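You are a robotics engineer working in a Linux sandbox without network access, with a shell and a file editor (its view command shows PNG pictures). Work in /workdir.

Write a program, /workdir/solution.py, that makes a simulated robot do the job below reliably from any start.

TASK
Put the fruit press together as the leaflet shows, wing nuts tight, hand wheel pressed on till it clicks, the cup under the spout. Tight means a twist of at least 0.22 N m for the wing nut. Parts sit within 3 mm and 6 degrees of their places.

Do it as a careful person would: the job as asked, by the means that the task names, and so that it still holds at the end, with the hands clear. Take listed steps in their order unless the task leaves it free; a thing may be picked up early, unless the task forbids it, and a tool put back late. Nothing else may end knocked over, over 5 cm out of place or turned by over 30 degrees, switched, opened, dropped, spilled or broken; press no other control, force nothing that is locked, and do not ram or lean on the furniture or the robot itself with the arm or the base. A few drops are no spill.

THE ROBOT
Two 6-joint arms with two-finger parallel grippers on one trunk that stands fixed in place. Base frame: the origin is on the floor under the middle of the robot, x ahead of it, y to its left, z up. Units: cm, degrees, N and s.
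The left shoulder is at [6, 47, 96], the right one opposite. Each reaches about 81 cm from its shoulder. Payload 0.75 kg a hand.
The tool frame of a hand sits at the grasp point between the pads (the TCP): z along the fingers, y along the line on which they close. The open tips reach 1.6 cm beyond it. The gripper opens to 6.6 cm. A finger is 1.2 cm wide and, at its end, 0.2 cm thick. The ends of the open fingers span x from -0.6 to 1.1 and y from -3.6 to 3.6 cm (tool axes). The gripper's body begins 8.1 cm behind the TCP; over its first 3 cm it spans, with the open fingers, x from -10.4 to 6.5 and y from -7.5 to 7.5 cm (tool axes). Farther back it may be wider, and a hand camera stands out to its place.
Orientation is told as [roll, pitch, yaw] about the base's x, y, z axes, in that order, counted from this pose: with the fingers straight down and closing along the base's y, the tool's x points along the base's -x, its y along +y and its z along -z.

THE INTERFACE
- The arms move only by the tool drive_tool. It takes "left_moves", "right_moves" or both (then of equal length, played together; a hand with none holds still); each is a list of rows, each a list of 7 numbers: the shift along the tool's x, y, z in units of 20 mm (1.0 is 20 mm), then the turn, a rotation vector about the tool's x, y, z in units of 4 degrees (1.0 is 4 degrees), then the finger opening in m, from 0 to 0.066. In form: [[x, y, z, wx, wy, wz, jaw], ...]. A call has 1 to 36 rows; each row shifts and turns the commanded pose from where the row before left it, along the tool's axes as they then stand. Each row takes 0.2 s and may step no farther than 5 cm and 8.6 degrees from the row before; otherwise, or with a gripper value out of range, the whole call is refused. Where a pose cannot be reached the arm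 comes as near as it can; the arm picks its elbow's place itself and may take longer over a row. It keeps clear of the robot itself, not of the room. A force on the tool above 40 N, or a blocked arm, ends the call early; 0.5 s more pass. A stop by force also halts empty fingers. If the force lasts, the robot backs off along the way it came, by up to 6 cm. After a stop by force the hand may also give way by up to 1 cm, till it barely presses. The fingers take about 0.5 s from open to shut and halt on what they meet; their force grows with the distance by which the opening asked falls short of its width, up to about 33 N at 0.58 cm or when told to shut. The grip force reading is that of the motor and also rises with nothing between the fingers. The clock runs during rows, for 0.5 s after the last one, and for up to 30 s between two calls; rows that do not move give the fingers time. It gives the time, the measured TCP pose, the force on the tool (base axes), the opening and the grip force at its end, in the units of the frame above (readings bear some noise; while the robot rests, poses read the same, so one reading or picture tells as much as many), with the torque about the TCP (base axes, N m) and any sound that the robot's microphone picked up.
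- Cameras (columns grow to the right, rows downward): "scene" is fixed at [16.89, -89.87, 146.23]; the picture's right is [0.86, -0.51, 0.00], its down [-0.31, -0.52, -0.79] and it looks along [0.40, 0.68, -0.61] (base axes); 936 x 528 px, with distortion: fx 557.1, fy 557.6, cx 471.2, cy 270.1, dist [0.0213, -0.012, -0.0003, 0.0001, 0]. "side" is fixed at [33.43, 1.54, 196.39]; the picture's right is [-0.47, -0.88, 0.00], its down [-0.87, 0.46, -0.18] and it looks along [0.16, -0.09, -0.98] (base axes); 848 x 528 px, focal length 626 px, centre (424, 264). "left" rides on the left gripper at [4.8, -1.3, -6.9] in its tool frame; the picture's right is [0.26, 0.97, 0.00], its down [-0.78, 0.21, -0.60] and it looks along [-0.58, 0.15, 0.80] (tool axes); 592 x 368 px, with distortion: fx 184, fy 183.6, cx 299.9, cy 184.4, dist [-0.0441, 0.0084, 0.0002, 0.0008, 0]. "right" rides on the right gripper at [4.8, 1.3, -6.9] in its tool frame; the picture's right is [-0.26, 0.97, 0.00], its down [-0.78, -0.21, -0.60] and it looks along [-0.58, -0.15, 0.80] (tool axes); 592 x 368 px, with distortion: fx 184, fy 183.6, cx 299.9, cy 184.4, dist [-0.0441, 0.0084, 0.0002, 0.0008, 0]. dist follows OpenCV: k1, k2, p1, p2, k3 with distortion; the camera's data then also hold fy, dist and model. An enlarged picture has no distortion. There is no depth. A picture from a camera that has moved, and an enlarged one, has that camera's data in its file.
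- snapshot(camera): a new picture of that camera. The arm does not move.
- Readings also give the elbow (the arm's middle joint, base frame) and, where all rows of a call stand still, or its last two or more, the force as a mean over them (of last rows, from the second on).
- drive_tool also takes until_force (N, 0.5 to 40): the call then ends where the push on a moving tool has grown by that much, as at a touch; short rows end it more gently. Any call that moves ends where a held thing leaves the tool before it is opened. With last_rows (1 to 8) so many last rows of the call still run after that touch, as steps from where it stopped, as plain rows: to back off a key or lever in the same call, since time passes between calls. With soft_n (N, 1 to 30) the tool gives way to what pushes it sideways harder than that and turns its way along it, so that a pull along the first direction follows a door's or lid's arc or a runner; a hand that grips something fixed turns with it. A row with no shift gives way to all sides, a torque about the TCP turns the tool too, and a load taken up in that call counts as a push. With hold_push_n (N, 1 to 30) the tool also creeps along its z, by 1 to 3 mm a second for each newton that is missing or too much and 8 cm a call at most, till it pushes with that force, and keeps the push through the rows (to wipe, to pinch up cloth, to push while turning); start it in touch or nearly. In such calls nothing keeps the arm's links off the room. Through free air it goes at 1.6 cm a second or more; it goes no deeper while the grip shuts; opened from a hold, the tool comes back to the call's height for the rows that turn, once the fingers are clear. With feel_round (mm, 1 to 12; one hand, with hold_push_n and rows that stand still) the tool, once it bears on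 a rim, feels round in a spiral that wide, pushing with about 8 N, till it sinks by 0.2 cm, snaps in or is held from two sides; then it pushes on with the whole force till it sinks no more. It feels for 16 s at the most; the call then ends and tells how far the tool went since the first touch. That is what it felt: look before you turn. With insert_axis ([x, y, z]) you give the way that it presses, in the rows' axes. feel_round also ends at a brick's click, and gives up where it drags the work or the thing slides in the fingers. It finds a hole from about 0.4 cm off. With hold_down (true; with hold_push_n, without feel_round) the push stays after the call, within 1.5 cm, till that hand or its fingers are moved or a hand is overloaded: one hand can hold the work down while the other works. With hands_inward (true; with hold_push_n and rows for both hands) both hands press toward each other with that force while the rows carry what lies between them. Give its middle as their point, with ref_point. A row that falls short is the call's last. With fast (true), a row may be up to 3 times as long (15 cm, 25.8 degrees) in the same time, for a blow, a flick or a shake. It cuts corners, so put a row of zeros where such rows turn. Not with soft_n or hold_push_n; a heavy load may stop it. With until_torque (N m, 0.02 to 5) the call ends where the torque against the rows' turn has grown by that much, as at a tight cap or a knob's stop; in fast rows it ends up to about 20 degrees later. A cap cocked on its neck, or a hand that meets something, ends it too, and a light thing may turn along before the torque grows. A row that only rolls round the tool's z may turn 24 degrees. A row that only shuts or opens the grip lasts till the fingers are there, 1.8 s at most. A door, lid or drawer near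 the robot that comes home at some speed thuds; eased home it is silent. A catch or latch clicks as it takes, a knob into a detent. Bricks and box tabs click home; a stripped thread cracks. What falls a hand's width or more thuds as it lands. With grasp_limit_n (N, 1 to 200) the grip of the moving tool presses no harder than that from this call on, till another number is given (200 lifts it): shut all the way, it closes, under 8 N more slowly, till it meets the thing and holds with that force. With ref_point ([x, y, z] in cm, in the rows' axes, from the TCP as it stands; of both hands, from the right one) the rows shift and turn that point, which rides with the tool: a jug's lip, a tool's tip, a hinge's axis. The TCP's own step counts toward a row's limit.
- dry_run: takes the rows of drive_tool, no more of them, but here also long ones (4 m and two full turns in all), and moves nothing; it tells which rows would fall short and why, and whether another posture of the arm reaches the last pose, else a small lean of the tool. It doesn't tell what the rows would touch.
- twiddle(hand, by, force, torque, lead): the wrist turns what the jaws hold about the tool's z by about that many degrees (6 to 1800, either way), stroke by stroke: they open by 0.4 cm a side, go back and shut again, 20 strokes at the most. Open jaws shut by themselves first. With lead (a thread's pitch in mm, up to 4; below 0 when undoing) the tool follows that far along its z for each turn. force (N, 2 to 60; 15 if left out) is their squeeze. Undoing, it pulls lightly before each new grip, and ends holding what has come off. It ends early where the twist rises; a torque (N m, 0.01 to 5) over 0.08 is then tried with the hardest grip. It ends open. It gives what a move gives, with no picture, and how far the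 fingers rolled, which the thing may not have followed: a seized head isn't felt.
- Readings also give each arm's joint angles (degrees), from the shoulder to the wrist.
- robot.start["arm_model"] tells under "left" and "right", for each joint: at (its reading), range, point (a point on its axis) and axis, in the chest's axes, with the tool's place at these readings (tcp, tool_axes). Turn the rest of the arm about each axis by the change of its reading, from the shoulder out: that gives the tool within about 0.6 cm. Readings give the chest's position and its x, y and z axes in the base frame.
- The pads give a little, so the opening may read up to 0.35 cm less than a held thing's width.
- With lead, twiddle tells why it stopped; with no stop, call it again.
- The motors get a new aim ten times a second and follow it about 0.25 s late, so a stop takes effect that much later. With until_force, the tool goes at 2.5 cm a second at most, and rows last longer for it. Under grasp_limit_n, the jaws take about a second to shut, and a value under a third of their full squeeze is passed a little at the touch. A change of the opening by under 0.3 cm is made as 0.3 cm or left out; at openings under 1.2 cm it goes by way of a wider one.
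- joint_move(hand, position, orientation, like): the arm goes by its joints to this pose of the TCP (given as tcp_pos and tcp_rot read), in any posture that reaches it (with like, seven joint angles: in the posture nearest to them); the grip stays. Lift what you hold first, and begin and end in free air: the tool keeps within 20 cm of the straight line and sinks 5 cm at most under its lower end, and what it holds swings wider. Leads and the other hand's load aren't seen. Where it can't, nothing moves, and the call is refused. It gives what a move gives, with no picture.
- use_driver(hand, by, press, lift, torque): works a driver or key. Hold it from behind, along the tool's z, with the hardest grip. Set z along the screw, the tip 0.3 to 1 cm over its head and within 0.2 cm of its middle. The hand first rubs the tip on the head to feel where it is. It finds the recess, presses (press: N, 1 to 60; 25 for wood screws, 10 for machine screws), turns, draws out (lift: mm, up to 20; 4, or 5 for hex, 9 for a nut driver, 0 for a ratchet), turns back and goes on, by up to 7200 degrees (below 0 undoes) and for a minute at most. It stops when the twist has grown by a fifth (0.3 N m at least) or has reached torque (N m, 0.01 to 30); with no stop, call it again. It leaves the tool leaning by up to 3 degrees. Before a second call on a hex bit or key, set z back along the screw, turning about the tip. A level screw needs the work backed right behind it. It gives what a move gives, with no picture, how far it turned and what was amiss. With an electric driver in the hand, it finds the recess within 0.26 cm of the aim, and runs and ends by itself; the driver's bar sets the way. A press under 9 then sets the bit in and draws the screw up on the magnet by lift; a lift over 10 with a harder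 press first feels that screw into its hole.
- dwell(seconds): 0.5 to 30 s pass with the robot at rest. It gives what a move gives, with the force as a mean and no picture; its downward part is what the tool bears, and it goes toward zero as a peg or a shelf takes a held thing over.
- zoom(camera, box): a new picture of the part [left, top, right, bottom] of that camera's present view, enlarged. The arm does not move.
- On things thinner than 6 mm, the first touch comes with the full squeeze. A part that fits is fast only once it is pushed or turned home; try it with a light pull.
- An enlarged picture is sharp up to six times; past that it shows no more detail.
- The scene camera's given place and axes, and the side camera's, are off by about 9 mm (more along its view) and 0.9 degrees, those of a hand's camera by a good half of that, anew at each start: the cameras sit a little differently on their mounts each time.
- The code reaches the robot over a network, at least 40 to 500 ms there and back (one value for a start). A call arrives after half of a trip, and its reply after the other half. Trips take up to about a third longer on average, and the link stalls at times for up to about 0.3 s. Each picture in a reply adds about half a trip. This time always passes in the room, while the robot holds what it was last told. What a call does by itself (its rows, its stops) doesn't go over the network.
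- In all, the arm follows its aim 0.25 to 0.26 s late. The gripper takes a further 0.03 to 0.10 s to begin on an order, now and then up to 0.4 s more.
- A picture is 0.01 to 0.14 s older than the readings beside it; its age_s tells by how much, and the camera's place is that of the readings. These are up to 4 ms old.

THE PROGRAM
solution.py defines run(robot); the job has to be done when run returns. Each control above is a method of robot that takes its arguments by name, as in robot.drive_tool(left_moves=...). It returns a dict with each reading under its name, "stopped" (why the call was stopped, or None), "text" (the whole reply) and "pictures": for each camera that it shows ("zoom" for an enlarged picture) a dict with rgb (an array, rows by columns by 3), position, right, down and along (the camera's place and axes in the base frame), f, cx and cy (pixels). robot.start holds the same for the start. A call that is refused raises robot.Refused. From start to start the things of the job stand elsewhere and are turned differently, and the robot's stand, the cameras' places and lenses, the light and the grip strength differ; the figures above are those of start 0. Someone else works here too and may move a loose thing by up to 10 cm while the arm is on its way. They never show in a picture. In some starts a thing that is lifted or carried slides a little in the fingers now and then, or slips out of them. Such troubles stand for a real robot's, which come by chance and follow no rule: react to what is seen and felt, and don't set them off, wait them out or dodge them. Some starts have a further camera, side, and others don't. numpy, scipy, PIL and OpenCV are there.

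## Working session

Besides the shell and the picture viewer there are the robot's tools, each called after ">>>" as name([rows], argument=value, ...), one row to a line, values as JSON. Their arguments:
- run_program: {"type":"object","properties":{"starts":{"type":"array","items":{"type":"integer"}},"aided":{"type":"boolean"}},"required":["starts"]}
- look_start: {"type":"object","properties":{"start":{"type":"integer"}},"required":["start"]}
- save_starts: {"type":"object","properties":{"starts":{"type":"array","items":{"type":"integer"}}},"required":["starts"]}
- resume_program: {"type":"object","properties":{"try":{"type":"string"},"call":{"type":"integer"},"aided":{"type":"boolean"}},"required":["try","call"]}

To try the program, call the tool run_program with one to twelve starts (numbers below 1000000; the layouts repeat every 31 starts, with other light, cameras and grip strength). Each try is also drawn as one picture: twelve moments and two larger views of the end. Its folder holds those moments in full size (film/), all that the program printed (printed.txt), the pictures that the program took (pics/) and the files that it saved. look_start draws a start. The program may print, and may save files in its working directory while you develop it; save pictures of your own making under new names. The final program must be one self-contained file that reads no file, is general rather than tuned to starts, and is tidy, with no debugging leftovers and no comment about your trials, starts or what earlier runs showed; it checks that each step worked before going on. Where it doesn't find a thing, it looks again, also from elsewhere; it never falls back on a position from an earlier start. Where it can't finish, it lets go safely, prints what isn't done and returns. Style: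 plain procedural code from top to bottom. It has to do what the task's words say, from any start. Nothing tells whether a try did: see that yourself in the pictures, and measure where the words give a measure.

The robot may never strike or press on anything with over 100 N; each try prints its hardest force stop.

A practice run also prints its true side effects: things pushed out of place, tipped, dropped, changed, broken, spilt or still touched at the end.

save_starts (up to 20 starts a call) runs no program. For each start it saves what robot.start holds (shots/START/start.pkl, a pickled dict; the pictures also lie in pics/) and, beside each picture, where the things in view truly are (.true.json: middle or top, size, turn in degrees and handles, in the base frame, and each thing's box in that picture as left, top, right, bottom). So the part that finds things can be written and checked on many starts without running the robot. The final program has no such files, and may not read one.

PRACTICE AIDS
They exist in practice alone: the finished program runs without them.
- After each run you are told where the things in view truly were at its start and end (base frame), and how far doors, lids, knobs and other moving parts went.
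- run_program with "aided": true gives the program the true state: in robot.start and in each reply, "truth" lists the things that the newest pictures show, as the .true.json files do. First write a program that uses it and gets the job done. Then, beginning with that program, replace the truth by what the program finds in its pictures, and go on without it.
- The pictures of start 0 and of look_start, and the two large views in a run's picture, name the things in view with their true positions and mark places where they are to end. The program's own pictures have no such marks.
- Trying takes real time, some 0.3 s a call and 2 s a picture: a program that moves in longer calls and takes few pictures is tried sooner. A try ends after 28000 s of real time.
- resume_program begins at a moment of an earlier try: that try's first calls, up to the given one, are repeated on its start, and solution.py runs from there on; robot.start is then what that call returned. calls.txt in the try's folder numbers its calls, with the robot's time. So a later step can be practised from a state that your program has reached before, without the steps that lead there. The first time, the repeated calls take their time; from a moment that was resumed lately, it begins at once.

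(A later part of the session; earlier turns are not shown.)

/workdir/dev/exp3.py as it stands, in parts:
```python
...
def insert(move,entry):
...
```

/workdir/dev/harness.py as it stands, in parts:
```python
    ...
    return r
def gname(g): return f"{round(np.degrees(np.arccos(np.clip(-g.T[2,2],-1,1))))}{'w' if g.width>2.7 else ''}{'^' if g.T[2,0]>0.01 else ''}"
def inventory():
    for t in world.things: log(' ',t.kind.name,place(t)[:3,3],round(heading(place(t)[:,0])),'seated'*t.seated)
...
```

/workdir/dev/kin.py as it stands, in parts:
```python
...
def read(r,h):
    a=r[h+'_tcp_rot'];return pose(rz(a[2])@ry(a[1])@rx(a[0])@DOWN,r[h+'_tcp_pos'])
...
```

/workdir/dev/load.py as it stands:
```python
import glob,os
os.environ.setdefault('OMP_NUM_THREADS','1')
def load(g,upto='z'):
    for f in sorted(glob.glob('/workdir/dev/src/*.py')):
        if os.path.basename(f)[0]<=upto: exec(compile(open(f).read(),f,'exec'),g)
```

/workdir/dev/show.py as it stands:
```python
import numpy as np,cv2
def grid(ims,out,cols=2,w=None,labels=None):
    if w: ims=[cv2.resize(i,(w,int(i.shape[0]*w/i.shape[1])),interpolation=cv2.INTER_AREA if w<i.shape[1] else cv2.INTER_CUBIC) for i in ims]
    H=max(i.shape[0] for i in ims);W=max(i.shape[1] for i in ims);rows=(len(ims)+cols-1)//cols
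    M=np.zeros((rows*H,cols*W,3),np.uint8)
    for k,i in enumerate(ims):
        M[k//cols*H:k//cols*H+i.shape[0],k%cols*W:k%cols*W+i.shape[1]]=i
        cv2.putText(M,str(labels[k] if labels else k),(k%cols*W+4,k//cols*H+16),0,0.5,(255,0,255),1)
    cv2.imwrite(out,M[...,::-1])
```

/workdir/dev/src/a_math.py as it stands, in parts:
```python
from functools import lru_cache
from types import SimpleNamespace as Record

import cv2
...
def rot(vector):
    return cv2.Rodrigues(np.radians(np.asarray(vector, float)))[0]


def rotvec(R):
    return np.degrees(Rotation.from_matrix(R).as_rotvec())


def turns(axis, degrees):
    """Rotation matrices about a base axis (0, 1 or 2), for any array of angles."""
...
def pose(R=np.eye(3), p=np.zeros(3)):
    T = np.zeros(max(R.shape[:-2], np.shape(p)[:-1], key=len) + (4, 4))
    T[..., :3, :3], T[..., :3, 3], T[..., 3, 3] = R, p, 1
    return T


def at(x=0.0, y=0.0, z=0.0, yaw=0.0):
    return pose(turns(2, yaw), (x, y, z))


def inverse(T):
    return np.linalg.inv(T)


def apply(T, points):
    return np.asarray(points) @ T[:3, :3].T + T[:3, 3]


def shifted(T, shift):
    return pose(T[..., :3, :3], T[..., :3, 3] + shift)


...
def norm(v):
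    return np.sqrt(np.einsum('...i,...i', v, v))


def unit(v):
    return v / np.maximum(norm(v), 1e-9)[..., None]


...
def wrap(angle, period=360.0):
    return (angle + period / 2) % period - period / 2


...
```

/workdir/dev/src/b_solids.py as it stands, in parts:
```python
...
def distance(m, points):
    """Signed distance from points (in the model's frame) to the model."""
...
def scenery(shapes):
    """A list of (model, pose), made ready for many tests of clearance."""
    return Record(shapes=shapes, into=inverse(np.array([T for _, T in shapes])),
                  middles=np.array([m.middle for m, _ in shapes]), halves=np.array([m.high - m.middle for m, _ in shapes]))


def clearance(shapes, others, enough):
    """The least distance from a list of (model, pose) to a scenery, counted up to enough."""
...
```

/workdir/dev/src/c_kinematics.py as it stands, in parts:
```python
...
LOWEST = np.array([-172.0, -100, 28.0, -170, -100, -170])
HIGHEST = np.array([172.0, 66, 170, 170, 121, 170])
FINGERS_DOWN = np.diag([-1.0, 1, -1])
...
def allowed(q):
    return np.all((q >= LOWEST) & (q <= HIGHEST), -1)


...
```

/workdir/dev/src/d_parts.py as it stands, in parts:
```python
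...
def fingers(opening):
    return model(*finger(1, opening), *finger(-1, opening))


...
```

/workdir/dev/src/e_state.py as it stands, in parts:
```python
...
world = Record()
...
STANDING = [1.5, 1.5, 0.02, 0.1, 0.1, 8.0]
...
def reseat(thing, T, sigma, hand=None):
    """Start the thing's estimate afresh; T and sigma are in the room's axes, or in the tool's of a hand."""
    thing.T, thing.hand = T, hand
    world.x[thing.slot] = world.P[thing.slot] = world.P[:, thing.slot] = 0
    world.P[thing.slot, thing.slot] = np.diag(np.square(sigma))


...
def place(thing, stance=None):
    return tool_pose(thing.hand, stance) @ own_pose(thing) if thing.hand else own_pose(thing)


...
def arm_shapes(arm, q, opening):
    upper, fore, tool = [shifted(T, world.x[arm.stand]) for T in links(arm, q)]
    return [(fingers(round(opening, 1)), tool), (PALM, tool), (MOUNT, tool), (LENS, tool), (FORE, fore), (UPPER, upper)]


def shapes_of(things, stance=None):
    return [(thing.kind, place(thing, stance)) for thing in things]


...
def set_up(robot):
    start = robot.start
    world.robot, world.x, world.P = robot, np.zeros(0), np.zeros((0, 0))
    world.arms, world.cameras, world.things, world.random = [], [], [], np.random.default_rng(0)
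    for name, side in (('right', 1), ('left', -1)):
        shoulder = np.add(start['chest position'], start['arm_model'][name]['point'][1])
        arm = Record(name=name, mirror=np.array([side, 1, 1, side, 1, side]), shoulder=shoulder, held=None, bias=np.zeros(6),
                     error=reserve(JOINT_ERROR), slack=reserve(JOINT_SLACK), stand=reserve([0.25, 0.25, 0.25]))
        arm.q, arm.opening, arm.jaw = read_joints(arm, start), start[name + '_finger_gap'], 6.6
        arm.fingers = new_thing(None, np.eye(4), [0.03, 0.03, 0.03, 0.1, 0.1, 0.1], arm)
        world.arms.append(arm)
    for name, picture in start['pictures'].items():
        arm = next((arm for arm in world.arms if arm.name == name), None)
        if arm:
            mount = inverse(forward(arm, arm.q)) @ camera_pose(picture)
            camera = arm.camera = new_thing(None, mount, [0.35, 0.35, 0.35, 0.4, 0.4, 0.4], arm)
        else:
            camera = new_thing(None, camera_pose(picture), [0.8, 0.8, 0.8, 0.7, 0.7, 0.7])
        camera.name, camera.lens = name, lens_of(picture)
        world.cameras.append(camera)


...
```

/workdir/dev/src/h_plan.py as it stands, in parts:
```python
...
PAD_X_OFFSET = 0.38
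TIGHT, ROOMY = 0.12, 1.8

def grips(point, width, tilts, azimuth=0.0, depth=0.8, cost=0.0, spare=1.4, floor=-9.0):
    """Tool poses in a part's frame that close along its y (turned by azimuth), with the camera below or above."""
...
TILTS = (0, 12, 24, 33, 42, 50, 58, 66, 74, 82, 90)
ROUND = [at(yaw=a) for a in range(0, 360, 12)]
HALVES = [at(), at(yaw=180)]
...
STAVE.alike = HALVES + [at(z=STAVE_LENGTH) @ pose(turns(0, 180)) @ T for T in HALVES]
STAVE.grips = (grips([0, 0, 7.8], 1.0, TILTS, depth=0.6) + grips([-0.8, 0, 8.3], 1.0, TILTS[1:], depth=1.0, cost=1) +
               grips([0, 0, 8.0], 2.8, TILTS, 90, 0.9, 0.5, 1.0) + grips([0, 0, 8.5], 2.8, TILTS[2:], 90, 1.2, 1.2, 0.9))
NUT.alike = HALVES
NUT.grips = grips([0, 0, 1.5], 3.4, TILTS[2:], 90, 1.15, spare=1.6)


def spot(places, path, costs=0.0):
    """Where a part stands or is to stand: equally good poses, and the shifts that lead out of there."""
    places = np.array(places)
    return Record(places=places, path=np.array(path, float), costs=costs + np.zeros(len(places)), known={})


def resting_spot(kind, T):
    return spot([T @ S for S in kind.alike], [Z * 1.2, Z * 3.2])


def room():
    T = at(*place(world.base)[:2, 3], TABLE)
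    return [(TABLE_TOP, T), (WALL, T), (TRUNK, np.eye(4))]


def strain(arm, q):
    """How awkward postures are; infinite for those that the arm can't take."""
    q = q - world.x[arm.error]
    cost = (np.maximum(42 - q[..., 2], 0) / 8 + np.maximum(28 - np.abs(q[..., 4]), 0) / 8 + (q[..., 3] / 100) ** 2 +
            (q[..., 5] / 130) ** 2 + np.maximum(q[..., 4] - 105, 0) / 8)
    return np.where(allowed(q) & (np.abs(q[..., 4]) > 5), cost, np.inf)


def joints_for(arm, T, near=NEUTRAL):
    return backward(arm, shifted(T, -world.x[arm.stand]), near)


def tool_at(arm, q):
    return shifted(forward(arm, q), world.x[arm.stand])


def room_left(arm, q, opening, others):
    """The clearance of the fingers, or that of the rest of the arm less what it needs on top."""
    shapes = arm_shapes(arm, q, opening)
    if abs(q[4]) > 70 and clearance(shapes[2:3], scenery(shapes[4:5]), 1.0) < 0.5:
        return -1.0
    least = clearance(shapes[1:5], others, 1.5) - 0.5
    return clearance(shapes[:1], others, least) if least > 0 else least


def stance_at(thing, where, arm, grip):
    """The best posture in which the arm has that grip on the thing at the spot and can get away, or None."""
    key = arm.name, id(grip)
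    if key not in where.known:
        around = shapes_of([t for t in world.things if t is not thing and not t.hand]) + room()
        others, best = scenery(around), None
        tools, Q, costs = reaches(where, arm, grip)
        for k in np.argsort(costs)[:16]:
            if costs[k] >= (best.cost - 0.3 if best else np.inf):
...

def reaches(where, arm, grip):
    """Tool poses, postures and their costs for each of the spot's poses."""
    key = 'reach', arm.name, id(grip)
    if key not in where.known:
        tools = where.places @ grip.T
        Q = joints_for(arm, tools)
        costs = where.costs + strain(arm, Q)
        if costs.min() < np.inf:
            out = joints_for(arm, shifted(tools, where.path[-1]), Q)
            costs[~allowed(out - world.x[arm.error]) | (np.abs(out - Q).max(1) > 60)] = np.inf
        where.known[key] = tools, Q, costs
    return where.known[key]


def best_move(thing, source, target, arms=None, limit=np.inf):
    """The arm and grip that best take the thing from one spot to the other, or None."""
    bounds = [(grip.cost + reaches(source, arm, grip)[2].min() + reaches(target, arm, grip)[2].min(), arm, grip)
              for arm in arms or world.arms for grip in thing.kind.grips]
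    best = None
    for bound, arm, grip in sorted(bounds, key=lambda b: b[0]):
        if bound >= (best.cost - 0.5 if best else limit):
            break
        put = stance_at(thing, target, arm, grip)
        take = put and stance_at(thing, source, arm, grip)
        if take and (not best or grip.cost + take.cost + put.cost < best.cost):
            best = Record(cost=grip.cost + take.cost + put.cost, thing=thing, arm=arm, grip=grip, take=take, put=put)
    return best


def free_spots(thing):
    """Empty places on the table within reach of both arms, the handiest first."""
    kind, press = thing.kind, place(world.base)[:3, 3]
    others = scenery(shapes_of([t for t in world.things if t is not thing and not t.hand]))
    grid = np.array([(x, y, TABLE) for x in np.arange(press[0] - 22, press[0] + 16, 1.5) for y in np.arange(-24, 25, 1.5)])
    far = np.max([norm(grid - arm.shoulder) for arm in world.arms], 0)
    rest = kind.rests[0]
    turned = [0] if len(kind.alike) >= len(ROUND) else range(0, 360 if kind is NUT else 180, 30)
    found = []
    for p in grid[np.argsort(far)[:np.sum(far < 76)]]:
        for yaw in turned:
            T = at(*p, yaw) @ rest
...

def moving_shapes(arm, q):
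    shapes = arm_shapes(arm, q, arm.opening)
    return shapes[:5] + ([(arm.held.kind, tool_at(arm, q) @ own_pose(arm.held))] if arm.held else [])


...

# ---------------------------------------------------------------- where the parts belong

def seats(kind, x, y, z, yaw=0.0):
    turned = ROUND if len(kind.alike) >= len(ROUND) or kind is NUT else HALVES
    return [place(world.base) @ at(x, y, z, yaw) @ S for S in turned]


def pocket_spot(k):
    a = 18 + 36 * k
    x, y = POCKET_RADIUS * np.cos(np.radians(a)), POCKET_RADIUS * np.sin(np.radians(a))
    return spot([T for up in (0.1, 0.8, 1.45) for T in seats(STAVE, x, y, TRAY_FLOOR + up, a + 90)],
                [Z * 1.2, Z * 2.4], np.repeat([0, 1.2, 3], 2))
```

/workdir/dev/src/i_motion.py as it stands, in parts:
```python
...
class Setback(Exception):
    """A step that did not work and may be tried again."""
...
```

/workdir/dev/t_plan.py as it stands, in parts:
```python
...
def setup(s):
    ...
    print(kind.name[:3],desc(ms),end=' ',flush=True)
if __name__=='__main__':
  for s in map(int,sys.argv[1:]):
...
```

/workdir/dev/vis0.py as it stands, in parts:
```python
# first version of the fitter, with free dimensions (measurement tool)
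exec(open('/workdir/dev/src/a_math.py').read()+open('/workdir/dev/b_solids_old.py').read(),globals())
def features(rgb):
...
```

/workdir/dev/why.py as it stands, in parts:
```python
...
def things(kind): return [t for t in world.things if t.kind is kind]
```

```bash
cd /workdir/dev
cp -r src src_v1
python3 - <<'E'
s=open('src/h_plan.py').read()
a=s.index("STAVE.grips = (");b=s.index("def room():")
s=s[:a]+'''STAVE.grips = (grips([0, 0, 7.8], 1.0, TILTS, depth=0.6) + grips([-0.8, 0, 8.3], 1.0, TILTS[1:], depth=1.0, cost=1) +
               grips([0, 0, 8.0], 2.8, TILTS, 90, 0.9, 0.5, 1.0) + grips([0, 0, 8.5], 2.8, TILTS[2:], 90, 1.2, 1.2, 0.9) +
               grips([-1.05, 0, 8.4], 1.0, TILTS[3:], depth=1.2, cost=3, spare=0.9) +
               [g for a in (67, 74, 106, 113) for g in grips([0, 0, 8.4], 2.85, TILTS[6:], a, 1.15, 3, 0.9)])
NUT.alike = HALVES
NUT.level_grips = grips([0, 0, 1.5], 3.6, [90], 90, 1.15)[:1]
NUT.grips = NUT.level_grips + grips([0, 0, 1.5], 3.6, (0, 20, 40, 55, 70, 80, 90, 100, 110, 125, 140), 90, 1.15)


def spot(places, path, costs=0.0, **traits):
    """Where a part stands or is to stand: poses that will do, and the shifts that lead out of there."""
    places = np.array(places)
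    usual = dict(homes=places, rim=0.0, anchor=world.base, grips=None, company=[], finish=None)
    where = Record(places=places, path=np.array(path, float), costs=costs + np.zeros(len(places)), known={}, **{**usual, **traits})
    where.origin = place(where.anchor)
    return where


def resting_spot(kind, T):
    return spot([T @ S for S in kind.alike], [Z * 1.2, Z * 3.2])


'''+s[b:]
a=s.index("def stance_at(");b=s.index("def moving_shapes(")
s=s[:a]+'''def reaches(where, arm, grip):
    """Tool poses, postures and their costs for each of the spot's poses."""
    key = 'reach', arm.name, id(grip)
    if key not in where.known:
        tools = where.places @ grip.T
        Q = joints_for(arm, tools)
        costs = where.costs + strain(arm, Q)
        if costs.min() < np.inf:
            out = joints_for(arm, shifted(tools, where.path[-1]), Q)
            costs[~allowed(out - world.x[arm.error]) | (np.abs(out - Q).max(1) > 60)] = np.inf
        where.known[key] = tools, Q, costs
    return where.known[key]


def stance_at(thing, where, arm, grip):
    """The best posture in which the arm has that grip on the thing at the spot and can get away, or None."""
    key = arm.name, id(grip)
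    if key not in where.known:
        around = shapes_of([t for t in world.things if t is not thing and not t.hand]) + room() + where.company
        others, best = scenery(around), None
        tools, Q, costs = reaches(where, arm, grip)
        for k in np.argsort(costs)[:40]:
            if costs[k] >= (best.cost - 0.3 if best else np.inf):
                break
            least = room_left(arm, Q[k], grip.opening, others)
            if least < -1.5 and thing.kind is STAVE and np.isfinite(costs[:2]).sum() == 1:
                break
            for shift in where.path:
                if least > TIGHT:
                    least = min(least, room_left(arm, joints_for(arm, shifted(tools[k], shift), Q[k]), grip.width, others))
            if least <= TIGHT:
                continue
            everything = scenery(around + [(thing.kind, where.places[k])])
            for way in (-tools[k][:3, 2], unit(Z - tools[k][:3, 2]), Z):
                back = joints_for(arm, shifted(tools[k], np.outer([0, 1.5, 3, 4.5], way)), Q[k])
                tight = least if allowed(back - world.x[arm.error]).all() and np.abs(back - Q[k]).max() < 35 else 0
                for q in back:
                    if tight > TIGHT:
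                        tight = min(tight, room_left(arm, q, grip.opening, everything) + 0.1)
                cost = costs[k] + 3 * (1 - tight) ** 2
                if tight > TIGHT and (not best or cost < best.cost - 0.2):
                    best = Record(cost=cost, q=Q[k], index=k, way=way * 4.5, spot=where)
                if tight > min(least - 0.1, 0.5):
                    break
        where.known[key] = best
    return where.known[key]


def choices(thing, spots, arms, limit=np.inf, count=1):
    """The best few pairs of arm and grip that serve at all of the spots, best first."""
    bounds = [(grip.cost + arm.load + sum(reaches(where, arm, grip)[2].min() for where in spots), arm, grip)
              for arm in arms for grip in spots[0].grips or thing.kind.grips]
    found = []
    for bound, arm, grip in sorted(bounds, key=lambda b: b[0]):
        if bound >= (found[count - 1].cost - 0.5 if len(found) >= count else limit):
            break
        if all(stance_at(thing, where, arm, grip) for where in spots):
            stances = [stance_at(thing, where, arm, grip) for where in spots]
            found.append(Record(cost=grip.cost + arm.load + sum(stance.cost for stance in stances), thing=thing,
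                                arm=arm, grip=grip, put=stances[0], take=stances[-1]))
            found.sort(key=lambda move: move.cost)
    return found[:count]


def best_move(thing, spots, arms, limit=np.inf):
    """The move from the last of the spots to the first; its cost is infinite if there is none."""
    return (choices(thing, spots, arms, limit) or [Record(cost=np.inf)])[0]


def free_places(thing, *wishes):
    """Empty places on the table for the thing, sorted by how well one of the moves in each list of wishes serves there."""
    kind, press = thing.kind, place(world.base)[:3, 3]
    grid = np.array([(x, y, TABLE) for x in np.arange(press[0] - 22, press[0] + 16, 2) for y in np.arange(-44, 45, 2)])
    shapes = shapes_of([t for t in world.things if t is not thing and not t.hand])
    space = np.min([distance(m, apply(inverse(T), grid + Z * z)) for m, T in shapes for z in (0.3, 2.5, 6)], 0)
    space = np.minimum(space, grid[:, 0] - press[0] + 25) - min(np.abs(np.r_[kind.low[:2], kind.high[:2]]))
    grid, space = grid[space > 1.5], space[space > 1.5]
    yaws = [0] if len(kind.alike) >= len(ROUND) else range(0, 360 if kind is NUT else 180, 20)
    places = np.vstack([pose(turns(2, np.full(len(grid), yaw)), grid) for yaw in yaws]) @ kind.rests[0]
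    costs = np.tile(8 / space, len(yaws))
    for moves in wishes:
        tools = [places[:, None] @ np.array(kind.alike[:len(kind.alike) // (1 + (kind in (STAVE, SLEEVE)))]) @ move.grip.T for move in moves]
        costs = costs + np.min([move.cost + strain(move.arm, joints_for(move.arm, T)).min(1) for move, T in zip(moves, tools)], 0)
    others = scenery(shapes)
    while costs.min() < np.inf:
        T = places[costs.argmin()]
        costs[(norm(places[:, :3, 3] - T[:3, 3]) < 4.5) & (norm(places[:, :3, 0] - T[:3, 0]) < 0.4)] = np.inf
        if clearance([(kind, T)], others, 1.3) > 1.2:
            yield resting_spot(kind, T)


def next_move(things, target):
    """The move that takes one of the things to the target, or else to a place on the table from where one does."""
    sources = [(thing, resting_spot(thing.kind, place(thing))) for thing in things]
    best = Record(cost=np.inf)
    for thing, source in sources:
        best = min(best, best_move(thing, [target, source], world.arms, best.cost), key=lambda move: move.cost)
    puts = choices(things[0], [target], world.arms, count=1)
    if puts and best.cost > puts[0].cost + 8:
        puts, cost = choices(things[0], [target], world.arms, count=5), best.cost
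        for thing, source in sorted(sources, key=lambda s: best_move(s[0], s[1:], world.arms).cost)[:2]:
            takes = [move for arm in world.arms for move in choices(thing, [source], [arm], count=6)]
            for stop in islice(free_places(thing, puts, takes), 12 if cost < np.inf else 60) if takes else []:
                second = best_move(thing, [target, stop], world.arms, cost - 6)
                first = best_move(thing, [stop, source], world.arms, cost - 5 - second.cost) if second.cost < cost else second
                if first.cost + second.cost + 4 < cost:
                    best, cost = first, first.cost + second.cost + 4
                if cost < puts[0].cost + 9:
                    return best
    if best.cost == np.inf:
        raise Setback(f'no arm can bring the {things[0].kind.name} to its place')
    return best


'''+s[b:]
a=s.index("# ---------------------------------------------------------------- where the parts belong")
s=s[:a]+'''# ---------------------------------------------------------------- where the parts belong

def seat(home, alike, rim, path=None, askew=((0, 0, 0, 0, 0),), anchor=None, **traits):
    """The spot of a part whose home lies that far under a rim. Rows of askew hold a rise, a turn and their cost."""
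    anchor = anchor or world.base
    home = place(anchor) @ home
    return spot([home @ pose(rot(row[1:4]), Z * row[0]) @ S for row in askew for S in alike], path or [Z * (rim + 0.6) / 2, Z * (rim + 0.6)],
                np.repeat([row[4] for row in askew], len(alike)), homes=[home @ S for _ in askew for S in alike], rim=rim, anchor=anchor, **traits)


def pocket_seat(k, company=()):
    askew = [(up, x, y, yaw, 1.7 * up + (abs(x) + abs(y) + abs(yaw)) / 2) for up in (0, 0.8)
             for x in (0, -4, 4) for y in (0, -4, 4) for yaw in (0, -4, 4)]
    return seat(pocket(k), HALVES, POCKET_TOP - TRAY_FLOOR, askew=askew, company=[(STAVE, place(world.base) @ pocket(j)) for j in company if j != k])


def pocket(k):
    return at(yaw=18 + 36 * k) @ at(POCKET_RADIUS, 0, TRAY_FLOOR, 90)


def pocket_order(stave):
    """The pockets in the order of their filling, each with the arm that it suits: the easiest between its neighbours comes last."""
    left, order, moves = list(range(10)), [], {}
    while left:
        for k in left:
            if k not in moves:
                moves[k] = best_move(stave, [pocket_seat(k, left)], world.arms)
        k = min(left, key=lambda k: moves[k].cost)
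        costs = [best_move(stave, [pocket_seat(k, left)], [arm], moves[k].cost + 4).cost for arm in world.arms]
        order.insert(0, (k, [arm for arm, cost in zip(world.arms, costs) if cost < moves[k].cost + 4]))
        left.remove(k)
        moves = {j: move for j, move in moves.items() if move.cost < 5 and abs(wrap(j - k, 10)) > 1}
    return order
'''
open('src/h_plan.py','w').write(s)
s=open('src/a_math.py').read().replace("from functools import lru_cache\n","from functools import lru_cache\nfrom itertools import islice\n");open('src/a_math.py','w').write(s)
s=open('src/e_state.py').read().replace("held=None, bias=np.zeros(6),","held=None, bias=np.zeros(6), load=0.0,");open('src/e_state.py','w').write(s)
E
cat dbg.py
cat > t_pock.py <<'E'
from t_plan import *
def d(m): 
    if m.cost==np.inf: return 'NONE'
    w=m.put.spot;D=inverse(w.homes[m.put.index])@w.places[m.put.index];r=rotvec(D[:3,:3]);i=[i for i,g in enumerate(STAVE.grips) if g is m.grip][0]
    fam='t' if i<22 else 'e' if i<42 else 'w' if i<64 else 'W' if i<82 else 'E' if i<98 else 'D'
    return f"{m.arm.name[0]}{gname(m.grip).replace('w','')}{fam}{'_' if D[2,3]>.1 else ''}{''.join(c for c,x in zip('xyz',r) if abs(x)>1)}:{m.cost:.0f}"
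if __name__=='__main__':
  P=((45,0),(45,-10),(50,0),(50,5),(50,-5),(50,-10),(55,0),(55,5),(55,-5),(55,-10),(60,5),(60,-5),(60,-10),(65,5),(65,0))
  for px,py in P[int(sys.argv[1])::2]:
    setup(0);st=[t for t in world.things if t.kind is STAVE][0];world.things[:]=[world.base];reseat(world.base,at(px,py,74),STANDING);t0=time.time()
    O=pocket_order(st);t1=time.time()-t0
    print(px,py,' '.join(f"{k}{''.join(a.name[0] for a in A).upper()} {d(best_move(st,[pocket_seat(k,[j for j,_ in O[:i]])],world.arms))}" for i,(k,A) in enumerate(O)),f'{t1:.0f}s',flush=True)
E
(python3 t_pock.py 0 > /tmp/p0 2>&1 &  python3 t_pock.py 1 > /tmp/p1 2>&1; wait); cat /tmp/p0 /tmp/p1
```

```text
from load import load
load(globals())
import pickle,time,os,sys
from show import grid
np.set_printoptions(precision=2,suppress=True,linewidth=200)
_mv=make_view
def make_view(camera,picture):
    v=_mv(camera,picture);v.rgb=picture['rgb'];return v
def draw(v,things,scale=1,crop=None):
    im=v.rgb.copy() if scale==1 else cv2.resize(v.rgb,None,fx=scale,fy=scale,interpolation=cv2.INTER_CUBIC)
    for t in things:
        P,D=visible_marks(t,v.camera,v.lens,v.stance,2000)
        uv=project(v.lens,apply(inverse(place(v.camera,v.stance)),P))
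        for u in (uv+0.5)*scale-0.5: cv2.circle(im,(int(u[0]*16),int(u[1]*16)),8,(255,0,255),-1,cv2.LINE_AA,4)
    return im
def survey_views(s,run='015'):
    o,t=pickle.load(open(f'/workdir/runs/{run}_start{s}/survey.pkl','rb'))
    set_up(Record(start=pickle.load(open(f'/workdir/shots/{s}/start.pkl','rb'))))
    V=[]
    for c,r,p in o:
        for a in world.arms: a.q,a.opening=read_joints(a,r),r[a.name+'_finger_gap']
        V.append(make_view(next(k for k in world.cameras if k.name==c),p))
    return V,t
Traceback (most recent call last):
  File "/workdir/dev/t_pock.py", line 12, in <module>
    print(px,py,' '.join(f"{k}{''.join(a.name[0] for a in A).upper()} {d(best_move(st,[pocket_seat(k,[j for j,_ in O[:i]])],world.arms))}" for i,(k,A) in enumerate(O)),f'{t1:.0f}s',flush=True)
                ~~~~~~~~^^^^^^^^^^^^^^^^^^^^^^^^^^^^^^^^^^^^^^^^^^^^^^^^^^^^^^^^^^^^^^^^^^^^^^^^^^^^^^^^^^^^^^^^^^^^^^^^^^^^^^^^^^^^^^^^^^^^^^^^^^^^^^^^^^^^^^^^^^^^^^^
  File "/workdir/dev/t_pock.py", line 12, in <genexpr>
    print(px,py,' '.join(f"{k}{''.join(a.name[0] for a in A).upper()} {d(best_move(st,[pocket_seat(k,[j for j,_ in O[:i]])],world.arms))}" for i,(k,A) in enumerate(O)),f'{t1:.0f}s',flush=True)
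                                                                       ~^^^^^^^^^^^^^^^^^^^^^^^^^^^^^^^^^^^^^^^^^^^^^^^^^^^^^^^^^^^^^^^^
  File "/workdir/dev/t_pock.py", line 6, in d
    return f"{m.arm.name[0]}{gname(m.grip).replace('w','')}{fam}{'_' if D[2,3]>.1 else ''}{''.join(c for c,x in zip('xyz',r) if abs(x)>1)}:{m.cost:.0f}"
                             ^^^^^
NameError: name 'gname' is not defined
Traceback (most recent call last):
  File "/workdir/dev/t_pock.py", line 12, in <module>
    print(px,py,' '.join(f"{k}{''.join(a.name[0] for a in A).upper()} {d(best_move(st,[pocket_seat(k,[j for j,_ in O[:i]])],world.arms))}" for i,(k,A) in enumerate(O)),f'{t1:.0f}s',flush=True)
                ~~~~~~~~^^^^^^^^^^^^^^^^^^^^^^^^^^^^^^^^^^^^^^^^^^^^^^^^^^^^^^^^^^^^^^^^^^^^^^^^^^^^^^^^^^^^^^^^^^^^^^^^^^^^^^^^^^^^^^^^^^^^^^^^^^^^^^^^^^^^^^^^^^^^^^^
  File "/workdir/dev/t_pock.py", line 12, in <genexpr>
    print(px,py,' '.join(f"{k}{''.join(a.name[0] for a in A).upper()} {d(best_move(st,[pocket_seat(k,[j for j,_ in O[:i]])],world.arms))}" for i,(k,A) in enumerate(O)),f'{t1:.0f}s',flush=True)
                                                                       ~^^^^^^^^^^^^^^^^^^^^^^^^^^^^^^^^^^^^^^^^^^^^^^^^^^^^^^^^^^^^^^^^
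  File "/workdir/dev/t_pock.py", line 6, in d
    return f"{m.arm.name[0]}{gname(m.grip).replace('w','')}{fam}{'_' if D[2,3]>.1 else ''}{''.join(c for c,x in zip('xyz',r) if abs(x)>1)}:{m.cost:.0f}"
                             ^^^^^
NameError: name 'gname' is not defined
```

```bash
cd /workdir/dev; python3 - <<'E'
s=open('src/h_plan.py').read()
s=s.replace("""            if least < -1.5 and thing.kind is STAVE and np.isfinite(costs[:2]).sum() == 1:
                break
""","")
open('src/h_plan.py','w').write(s)
s=open('dbg.py').read()
s+='''def gname(g): return f"{round(np.degrees(np.arccos(np.clip(-g.T[2,2],-1,1))))}{'w' if g.width>2.7 else ''}{'^' if g.T[2,0]>0.01 else ''}"
'''
open('dbg.py','w').write(s)
E
(python3 t_pock.py 0 > /tmp/p0 2>&1 &  python3 t_pock.py 1 > /tmp/p1 2>&1; wait); cat /tmp/p0 /tmp/p1
```

```text
Still running in the background as job /tmp/bash_jobs.1000/a929cf393b93 (pid 5920).
```

```bash
cat /tmp/p0 /tmp/p1
```

```text
45 0 0RL r33w:2 9RL r12^ty:4 1L l12e:2 8R r12e:2 7RL r42t:2 2RL l42t:2 3RL l0t:1 6RL r0t:1 5RL r0t:0 4RL l0t:0 56s
50 0 0RL r42w:2 9RL r24^ex:7 1RL l24e_y:6 8RL r24e_y:6 7RL r42t:2 2RL l42t:2 6RL l33t:1 3RL r33t:1 4RL r24t:1 5RL l24t:1 230s
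50 -5 0R r33w:2 1R r33W_y:7 9R r24^e:4 8R r12e:2 7R r42t:2 2RL r42t:2 3R r24t:1 6RL r0t:1 4R r12t:1 5RL r0t:0 162s
45 -10 1R r24w:2 2RL l42t:2 7R r0w:1 0R r12t:1 8R r0t:1 6RL r0t:1 5RL r0t:0 9R r0t:0 4R r0t:0 3R r0t:0 30s
50 5 9L l33w:2 8L l33W_y:7 0L l24^e:4 1L l12e:2 2L l42t:2 7RL l42t:2 6L l24t:1 3RL l0t:1 5L l12t:1 4RL l0t:0 180s
50 -10 1R r24w:2 0R r33^tx:4 8R r12^w:2 7R r42t:2 2RL r42t:2 9R r12t:1 6RL r0t:1 3R r12t:0 5RL r0t:0 4R r0t:0 103s
55 5 0RL l66w:4 9RL l42W_y:8 8L l42W_y:7 1RL l24e_y:6 7RL l50t:2 2L l42t:2 4RL l12w:1 3RL l24t:2 5L l24t:1 6L l24t:1 188s
```

```bash
cd /workdir/dev; kill -- -$(cat /tmp/bash_jobs.1000/a929cf393b93/pid); cat > /tmp/prof.py <<'E'
import sys;sys.path.insert(0,'/workdir/dev')
from t_pock import *
import cProfile,pstats
setup(0);st=[t for t in world.things if t.kind is STAVE][0];world.things[:]=[world.base];reseat(world.base,at(55,0,74),STANDING)
cProfile.run("print(d(best_move(st,[pocket_seat(1,range(10))],world.arms)))",'/tmp/prof')
pstats.Stats('/tmp/prof').sort_stats('tottime').print_stats(9)
print([len(m.skin) for m in (fingers(2.4),PALM,MOUNT,LENS,FORE,BASE,STAVE,LEAFLET,TABLE_TOP)])
E
python3 /tmp/prof.py | tail -22; tail -n 2 /tmp/p0 /tmp/p1
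```

```text
NONE
Mon Dec 28 11:47:05 2026    /tmp/prof

         1379804 function calls (1379780 primitive calls) in 7.676 seconds

   Ordered by: internal time
   List reduced from 178 to 9 due to restriction <9>

   ncalls  tottime  percall  cumtime  percall filename:lineno(function)
    21597    2.514    0.000    3.301    0.000 /workdir/dev/src/b_solids.py:72(distance)
     5775    1.907    0.000    6.759    0.001 /workdir/dev/src/b_solids.py:93(clearance)
    32696    0.761    0.000    0.768    0.000 /workdir/dev/src/a_math.py:47(apply)
    87453    0.668    0.000    0.668    0.000 {method 'reduce' of 'numpy.ufunc' objects}
    26474    0.231    0.000    0.267    0.000 /workdir/dev/src/a_math.py:24(turns)
     4254    0.120    0.000    0.446    0.000 /workdir/dev/src/c_kinematics.py:11(links)
    26569    0.105    0.000    0.145    0.000 /workdir/dev/src/a_math.py:33(pose)


[378, 372, 164, 68, 980, 2630, 84, 303, 316]
==> /tmp/p0 <==
50 0 0RL r42w:2 9RL r24^ex:7 1RL l24e_y:6 8RL r24e_y:6 7RL r42t:2 2RL l42t:2 6RL l33t:1 3RL r33t:1 4RL r24t:1 5RL l24t:1 230s
50 -5 0R r33w:2 1R r33W_y:7 9R r24^e:4 8R r12e:2 7R r42t:2 2RL r42t:2 3R r24t:1 6RL r0t:1 4R r12t:1 5RL r0t:0 162s

==> /tmp/p1 <==
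50 -10 1R r24w:2 0R r33^tx:4 8R r12^w:2 7R r42t:2 2RL r42t:2 9R r12t:1 6RL r0t:1 3R r12t:0 5RL r0t:0 4R r0t:0 103s
55 5 0RL l66w:4 9RL l42W_y:8 8L l42W_y:7 1RL l24e_y:6 7RL l50t:2 2L l42t:2 4RL l12w:1 3RL l24t:2 5L l24t:1 6L l24t:1 188s
```

```bash
cd /workdir/dev; python3 - <<'E'
s=open('src/h_plan.py').read()
a=s.index("def pocket_order(")
s=s[:a]+'''def pocket_order(stave):
    """Far pockets come first, in the order in which their staves hinder each other least."""
    @lru_cache(maxsize=None)
    def effort(k, neighbours):
        return min(best_move(stave, [pocket_seat(k, neighbours)], world.arms, 18).cost, 40) ** 2

    def total(order):
        return sum(effort(k, frozenset(order[:i]) & {(k + 1) % 10, (k - 1) % 10}) for i, k in enumerate(order))

    return min(permutations((0, 9, 1, 8)), key=total) + (2, 7, 3, 6, 4, 5)
'''
s=s.replace("""    least = clearance(shapes[1:5], others, 1.5) - 0.5
    return clearance(shapes[:1], others, least) if least > 0 else least
""","""    least = clearance(shapes[:1], others, 1.0)
    return clearance(shapes[1:5], others, least + 0.5) - 0.5 if least > 0 else least
""")
open('src/h_plan.py','w').write(s)
s=open('src/a_math.py').read().replace("import islice","import islice, permutations");open('src/a_math.py','w').write(s)
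s=open('t_pock.py').read()
s=s[:s.index("    print(px,py")]+'''    print(px,py,' '.join(f"{k}) {d(best_move(st,[pocket_seat(k,O[:i])],world.arms))}" for i,k in enumerate(O)),f'{t1:.0f}s',flush=True)
'''
s=s.replace("P=((45,0),(45,-10),(50,0),(50,5),(50,-5),(50,-10),(55,0),(55,5),(55,-5),(55,-10),(60,5),(60,-5),(60,-10),(65,5),(65,0))","P=((65,5),(65,0),(60,5),(60,-10),(55,0),(55,-10),(55,-5),(60,0))")
open('t_pock.py','w').write(s)
E
(timeout 500 python3 t_pock.py 0 > /tmp/p0 2>&1 &  timeout 500 python3 t_pock.py 1 > /tmp/p1 2>&1; wait); cat /tmp/p0 /tmp/p1
```

```text
65 5 9) l74W:6 0) l66Dy:9 1) NONE 8) l82Dy:9 2) l42t:2 7) r74^exz:8 3) l33Wy:5 6) l50t:2 4) l33Wy:5 5) l42t_:4 10s
60 5 9) l58w:3 0) l74Dy:9 1) NONE 8) l50W_y:8 2) l42t:2 7) r66^t:3 3) r58t:3 6) l42t:1 4) r50tx:4 5) l33t:2 20s
55 0 0) r58w:3 1) r50W_y:8 9) l50Wxy:9 8) l50W_y:8 2) l42t:2 7) r42t:2 3) r42t:1 6) l42t:1 4) r33t:1 5) l24t:2 44s
55 -5 0) r42w:2 1) r42W_y:7 8) l58W:5 9) r24^exz:9 2) r50t:2 7) r42t:2 3) r24t:1 6) r24^t:1 4) r24t:1 5) r12t:2 36s
65 0 0) NONE 1) l74^Exyz:15 9) NONE 8) r74^Exyz:15 2) l58t:3 7) r58t:3 3) r58t:3 6) l58t:3 4) r50tx:5 5) r42W_:6 6s
60 -10 9) r66w:4 0) r42W_y:8 1) r42W_y:7 8) r58^Dy:8 2) r50t:2 7) r42t:2 3) r24t:1 6) r33t:2 4) r24t:1 5) r12tx:3 26s
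55 -10 0) r33w:2 9) r24^e:4 8) r12e:2 1) r33W_y:7 2) r42t:2 7) r42t:2 3) r24t:1 6) r0t:1 4) r12t:1 5) r0t:1 27s
60 0 9) l74W:5 0) l66Dy:9 1) r82Dy:9 8) l82Dy:9 2) l42t:2 7) r42t:2 3) r50t:2 6) l50t:2 4) r42t_:3 5) l42t_:3 23s
```

```bash
cd /workdir/dev; python3 - <<'E'
s=open('src/h_plan.py').read()
a=s.index("def stance_at(");b=s.index("def choices(")
s=s[:a]+'''def stance_at(thing, where, arm, grip):
    """The best posture in which the arm has that grip on the thing at the spot and can get away, or None."""
    key = arm.name, id(grip)
    if key not in where.known:
        around = shapes_of([t for t in world.things if t is not thing and not t.hand]) + room() + where.company
        others, best = scenery(around), Record(cost=np.inf)
        tools, Q, costs = reaches(where, arm, grip)
        for k in np.argsort(costs)[:60]:
            if costs[k] >= best.cost - 0.3:
                break
            least = room_left(arm, Q[k], grip.width + LEAST_SPARE, others)
            for shift in where.path:
                if least > TIGHT:
                    least = min(least, room_left(arm, joints_for(arm, shifted(tools[k], shift), Q[k]), grip.width, others))
            if least <= TIGHT:
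                continue
            wide = room_left(arm, Q[k], grip.opening, others) > TIGHT
            opening = grip.opening if wide else grip.width + LEAST_SPARE
            tight, way = way_out(arm, Q[k], opening, scenery(around + [(thing.kind, where.places[k])]), least)
            cost = costs[k] + 3 * (1 - tight) ** 2 + 1.5 * (not wide)
            if tight > TIGHT and cost < best.cost - 0.2:
                best = Record(cost=cost, q=Q[k], index=k, way=way, opening=opening, spot=where)
        where.known[key] = best if best.cost < np.inf else None
    return where.known[key]


def way_out(arm, q, opening, others, least):
    """The roomiest way for the open hand to draw back, and its clearance."""
    T, best = tool_at(arm, q), (0.0, Z)
    for way in (-T[:3, 2], unit(Z - T[:3, 2]), Z):
        back = joints_for(arm, shifted(T, np.outer([0, 1.5, 3, 4.5], way)), q)
        tight = least if allowed(back - world.x[arm.error]).all() and np.abs(back - q).max() < 35 else 0
        for posture in back:
            if tight > TIGHT:
                tight = min(tight, room_left(arm, posture, opening, others) + 0.1)
        if tight > best[0] + 0.05:
            best = tight, way * 4.5
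        if tight > min(least - 0.1, 0.5):
            break
    return best


'''+s[b:]
s=s.replace("TIGHT, ROOMY = 0.12, 1.8","TIGHT, ROOMY, LEAST_SPARE = 0.12, 1.8, 0.5")
s=s.replace("grips([0, 0, 8.0], 2.8, TILTS, 90, 0.9, 0.5, 1.0) + grips([0, 0, 8.5], 2.8, TILTS[2:], 90, 1.2, 1.2, 0.9)","grips([0, 0, 8.0], 2.8, TILTS, 90, 0.9, 0.5, 1.2) + grips([0, 0, 8.5], 2.8, TILTS[2:], 90, 1.2, 1.2, 1.2)")
s=s.replace("depth=1.2, cost=3, spare=0.9)","depth=1.2, cost=2.5)")
s=s.replace("[g for a in (67, 74, 106, 113) for g in grips([0, 0, 8.4], 2.85, TILTS[6:], a, 1.15, 3, 0.9)])","[g for skew in (-27, -19, 19, 27) for g in grips([0, 0, 8.4], 2.85, TILTS[6:], 90 + skew, 1.15, abs(skew) / 7, 1.2)])")
open('src/h_plan.py','w').write(s)
s=open('t_pock.py').read()
s=s.replace(""":{m.cost:.0f}\"""","""{'n' if m.put.opening<m.grip.opening else ''}:{m.cost:.0f}\"""").replace("else 'D'","else 'D27' if m.grip.cost-int(gname(m.grip)[:2])/45>3.3 else 'D19'")
open('t_pock.py','w').write(s)
E
(timeout 560 python3 t_pock.py 0 > /tmp/p0 2>&1 &  timeout 560 python3 t_pock.py 1 > /tmp/p1 2>&1; wait); cat /tmp/p0 /tmp/p1
```

```text
65 5 9) l74W:6 0) l82D27y:9 1) l82exyzn:13 8) l82D19y:9 2) l42t:2 7) r74^exz:8 3) l33Wy:6 6) l50t:2 4) l33Wy:6 5) l42t_:5 12s
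60 5 9) l58w:3 0) l58^D19y:8 1) l58^D27yz:12 8) l50W_y:7 2) l42t:2 7) r66^t:3 3) r82t:3 6) l42t:1 4) r50tx:4 5) l33t:3 32s
55 0 0) r58w:3 9) l58Wyn:8 1) r50W_y:7 8) l50W_y:7 2) l42t:2 7) r42t:2 3) r42t:1 6) l42t:1 4) r33t:1 5) l24t:3 55s
55 -5 9) r66w:4 1) r42w:2 0) r50W_xn:9 8) r24e_y:6 2) r50t:2 7) r42t:2 3) r24t:1 6) r24^t:1 4) r24t:1 5) r12t:2 42s
65 0 0) NONE 9) NONE 1) l82exyzn:13 8) r82exyzn:13 2) l58t:3 7) r58t:3 3) r58t:3 6) l58t:3 4) r50tx:5 5) r82Wx:7 7s
60 -10 9) r66w:3 8) r58^D19y:9 1) r42w:2 0) r50W_xn:9 2) r50t:2 7) r42t:2 3) r24t:1 6) r33t:2 4) r24t:1 5) r12tx:3 42s
55 -10 0) r33w:2 9) r24^e:4 1) r33W_y:7 8) r12e:2 2) r42t:2 7) r42t:2 3) r24t:1 6) r0t:1 4) r12t:1 5) r0t:1 41s
60 0 0) r74W:4 9) r82D27y:10 1) r82D19y:9 8) l82D19y:9 2) l42t:2 7) r42t:2 3) r50t:2 6) l50t:2 4) r42t_:3 5) l42t_:4 23s
```

```bash
cd /workdir/dev; cat > /tmp/t.py <<'E'
import sys;sys.path.insert(0,'/workdir/dev')
from t_pock import *
setup(0);st=[t for t in world.things if t.kind is STAVE][0];world.things[:]=[world.base];reseat(world.base,at(65,0,74),STANDING)
w=pocket_seat(0);oth=scenery(shapes_of(world.things)+room())
for a in world.arms:
  print(a.shoulder)
  for i,g in enumerate(STAVE.grips):
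    T,Q,c=reaches(w,a,g);dd=norm(T[:,:3,3]-T[:,:3,2]*HAND-a.shoulder);k=dd.argmin()
    if dd[k]<60.2 and g.T[2,0]<=0.01: print(a.name,i,gname(g),round(g.cost,1),round(dd[k],2),Q[k].round(),round(c.min(),1),[round(float(clearance([s],oth,2)),1) for s in arm_shapes(a,Q[k],g.width+.5)[:5]])
E
python3 /tmp/t.py
```

```text
[  6.   -46.98  95.99]
right 76 74w 2.8 60.1 [ 42.  74.  25. -81.  18.  89.] inf [2.0, -0.3, 2.0, 2.0, 2.0]
right 78 82w 3.0 59.93 [ 42.  76.  28.  65. -22. -58.] inf [2.0, -0.1, 2.0, 1.4, 2.0]
right 120 66w 4.2 60.03 [37. 71. 27.  7. 11. -5.] inf [0.8, -1.1, 2.0, 2.0, 2.0]
right 122 74w 4.4 59.29 [ 37.  70.  35. -14.  -4.  16.] inf [0.8, -1.3, 2.0, 2.0, 2.0]
right 124 82w 4.5 59.1 [ 37.  72.  37.  -2. -16.   4.] inf [1.0, -1.2, 2.0, 1.2, 2.0]
right 126 90w 4.7 59.47 [ 37.  76.  33.  -0. -25.   3.] inf [0.6, -1.3, 2.0, 0.1, 2.0]
right 130 66w 5.3 60.08 [ 35.  72.  26.  29.  13. -28.] inf [1.1, -0.8, 2.0, 1.2, 2.0]
right 132 74w 5.5 59.35 [ 35.  70.  34. -58.  -7.  59.] inf [1.1, -1.1, 2.0, 1.2, 2.0]
right 134 82w 5.7 59.17 [ 35.  72.  36. -21. -17.  22.] inf [1.1, -1.2, 2.0, 1.2, 2.0]
right 136 90w 5.9 59.54 [ 35.  77.  32. -13. -25.  14.] inf [0.7, -1.2, 2.0, 0.1, 2.0]
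[ 6.   47.02 95.99]
left 100 66w 5.3 59.76 [-42.  70.  30.  69.  29. -78.] inf [0.9, 1.0, 2.0, 2.0, 2.0]
left 102 74w 5.5 59.19 [-43.  70.  36. -84. -29.  76.] inf [0.9, 1.6, 2.0, 2.0, 2.0]
left 104 82w 5.7 59.11 [-43.  72.  36. -65. -33.  58.] inf [0.5, 1.6, 2.0, 1.3, 2.0]
left 106 90w 5.9 59.54 [-43.  77.  32. -53. -39.  48.] inf [0.4, 1.3, 2.0, 0.1, 2.0]
```

```bash
cd /workdir/dev; python3 - <<'E'
s=open('src/h_plan.py').read()
s=s.replace("""for x in (0, -4, 4) for y in (0, -4, 4) for yaw in (0, -4, 4)]""","""for x in (0, -4, 4) for y in (0, -4, 4, -8, 8)[:5 if up else 3] for yaw in (0, -4, 4)]""")
s=s.replace("(q[..., 5] / 130) ** 2 + np.maximum(q[..., 4] - 105, 0) / 8)","(q[..., 5] / 130) ** 2 + np.maximum(q[..., 4] - 105, 0) / 8 + np.maximum(q[..., 1] - 65, 0) / 2)")
s=s.replace("np.argsort(costs)[:60]","np.argsort(costs)[:72]")
open('src/h_plan.py','w').write(s)
s=open('src/c_kinematics.py').read().replace("172.0, 66, 170","172.0, 68.8, 170");open('src/c_kinematics.py','w').write(s)
s=open('t_pock.py').read()
s=s.replace("""''.join(c for c,x in zip('xyz',r) if abs(x)>1)""","""''.join(c if abs(x)<6 else c.upper() for c,x in zip('xyz',r) if abs(x)>1)""")
s=s.replace("P=((65,5),(65,0),(60,5),(60,-10),(55,0),(55,-10),(55,-5),(60,0))","P=((65,5),(65,0),(60,5),(60,-10),(65,-5),(65,-10))")
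open('t_pock.py','w').write(s)
E
(timeout 560 python3 t_pock.py 0 > /tmp/p0 2>&1 &  timeout 560 python3 t_pock.py 1 > /tmp/p1 2>&1; wait); cat /tmp/p0 /tmp/p1
```

```text
65 5 9) l82W:5 0) l82D27y:9 8) l82D19y:9 1) l82exyzn:13 2) l42t:2 7) r66^exz:8 3) l33Wy:6 6) l50t:2 4) l33Wy:6 5) l42t_:5 20s
60 5 9) l58w:3 0) l58^D19y:8 1) l58^D27yz:12 8) l50W_y:7 2) l42t:2 7) r66^t:3 3) r82t:3 6) l42t:1 4) r50tx:4 5) l33t:3 34s
65 -5 0) r82W:5 9) r82D27y:9 1) r82D19y:9 8) r82exyzn:13 2) l66^exz:8 7) r42t:2 3) r50t:2 6) r33Wy:6 4) r42tx:3 5) r82Wx:7 16s
65 0 0) l74D27_xYz:18 9) r74D27_xYz:18 1) l82exyzn:13 8) r82exyzn:13 2) l58t:3 7) r58t:3 3) r58t:3 6) l58t:3 4) r50tx:5 5) r82Wx:7 10s
60 -10 9) r66w:3 8) r58^D19y:9 1) r42w:2 0) r50W_xn:9 2) r50t:2 7) r42t:2 3) r24t:1 6) r33t:2 4) r24t:1 5) r12tx:3 43s
65 -10 0) r58w:3 9) r82D19y:9 1) r82D19y:8 8) r58^D27yz:12 2) r66^t:3 7) r42t:2 3) r42t:1 6) r50^tx:4 4) r33t:1 5) r82Wx:6 26s
```

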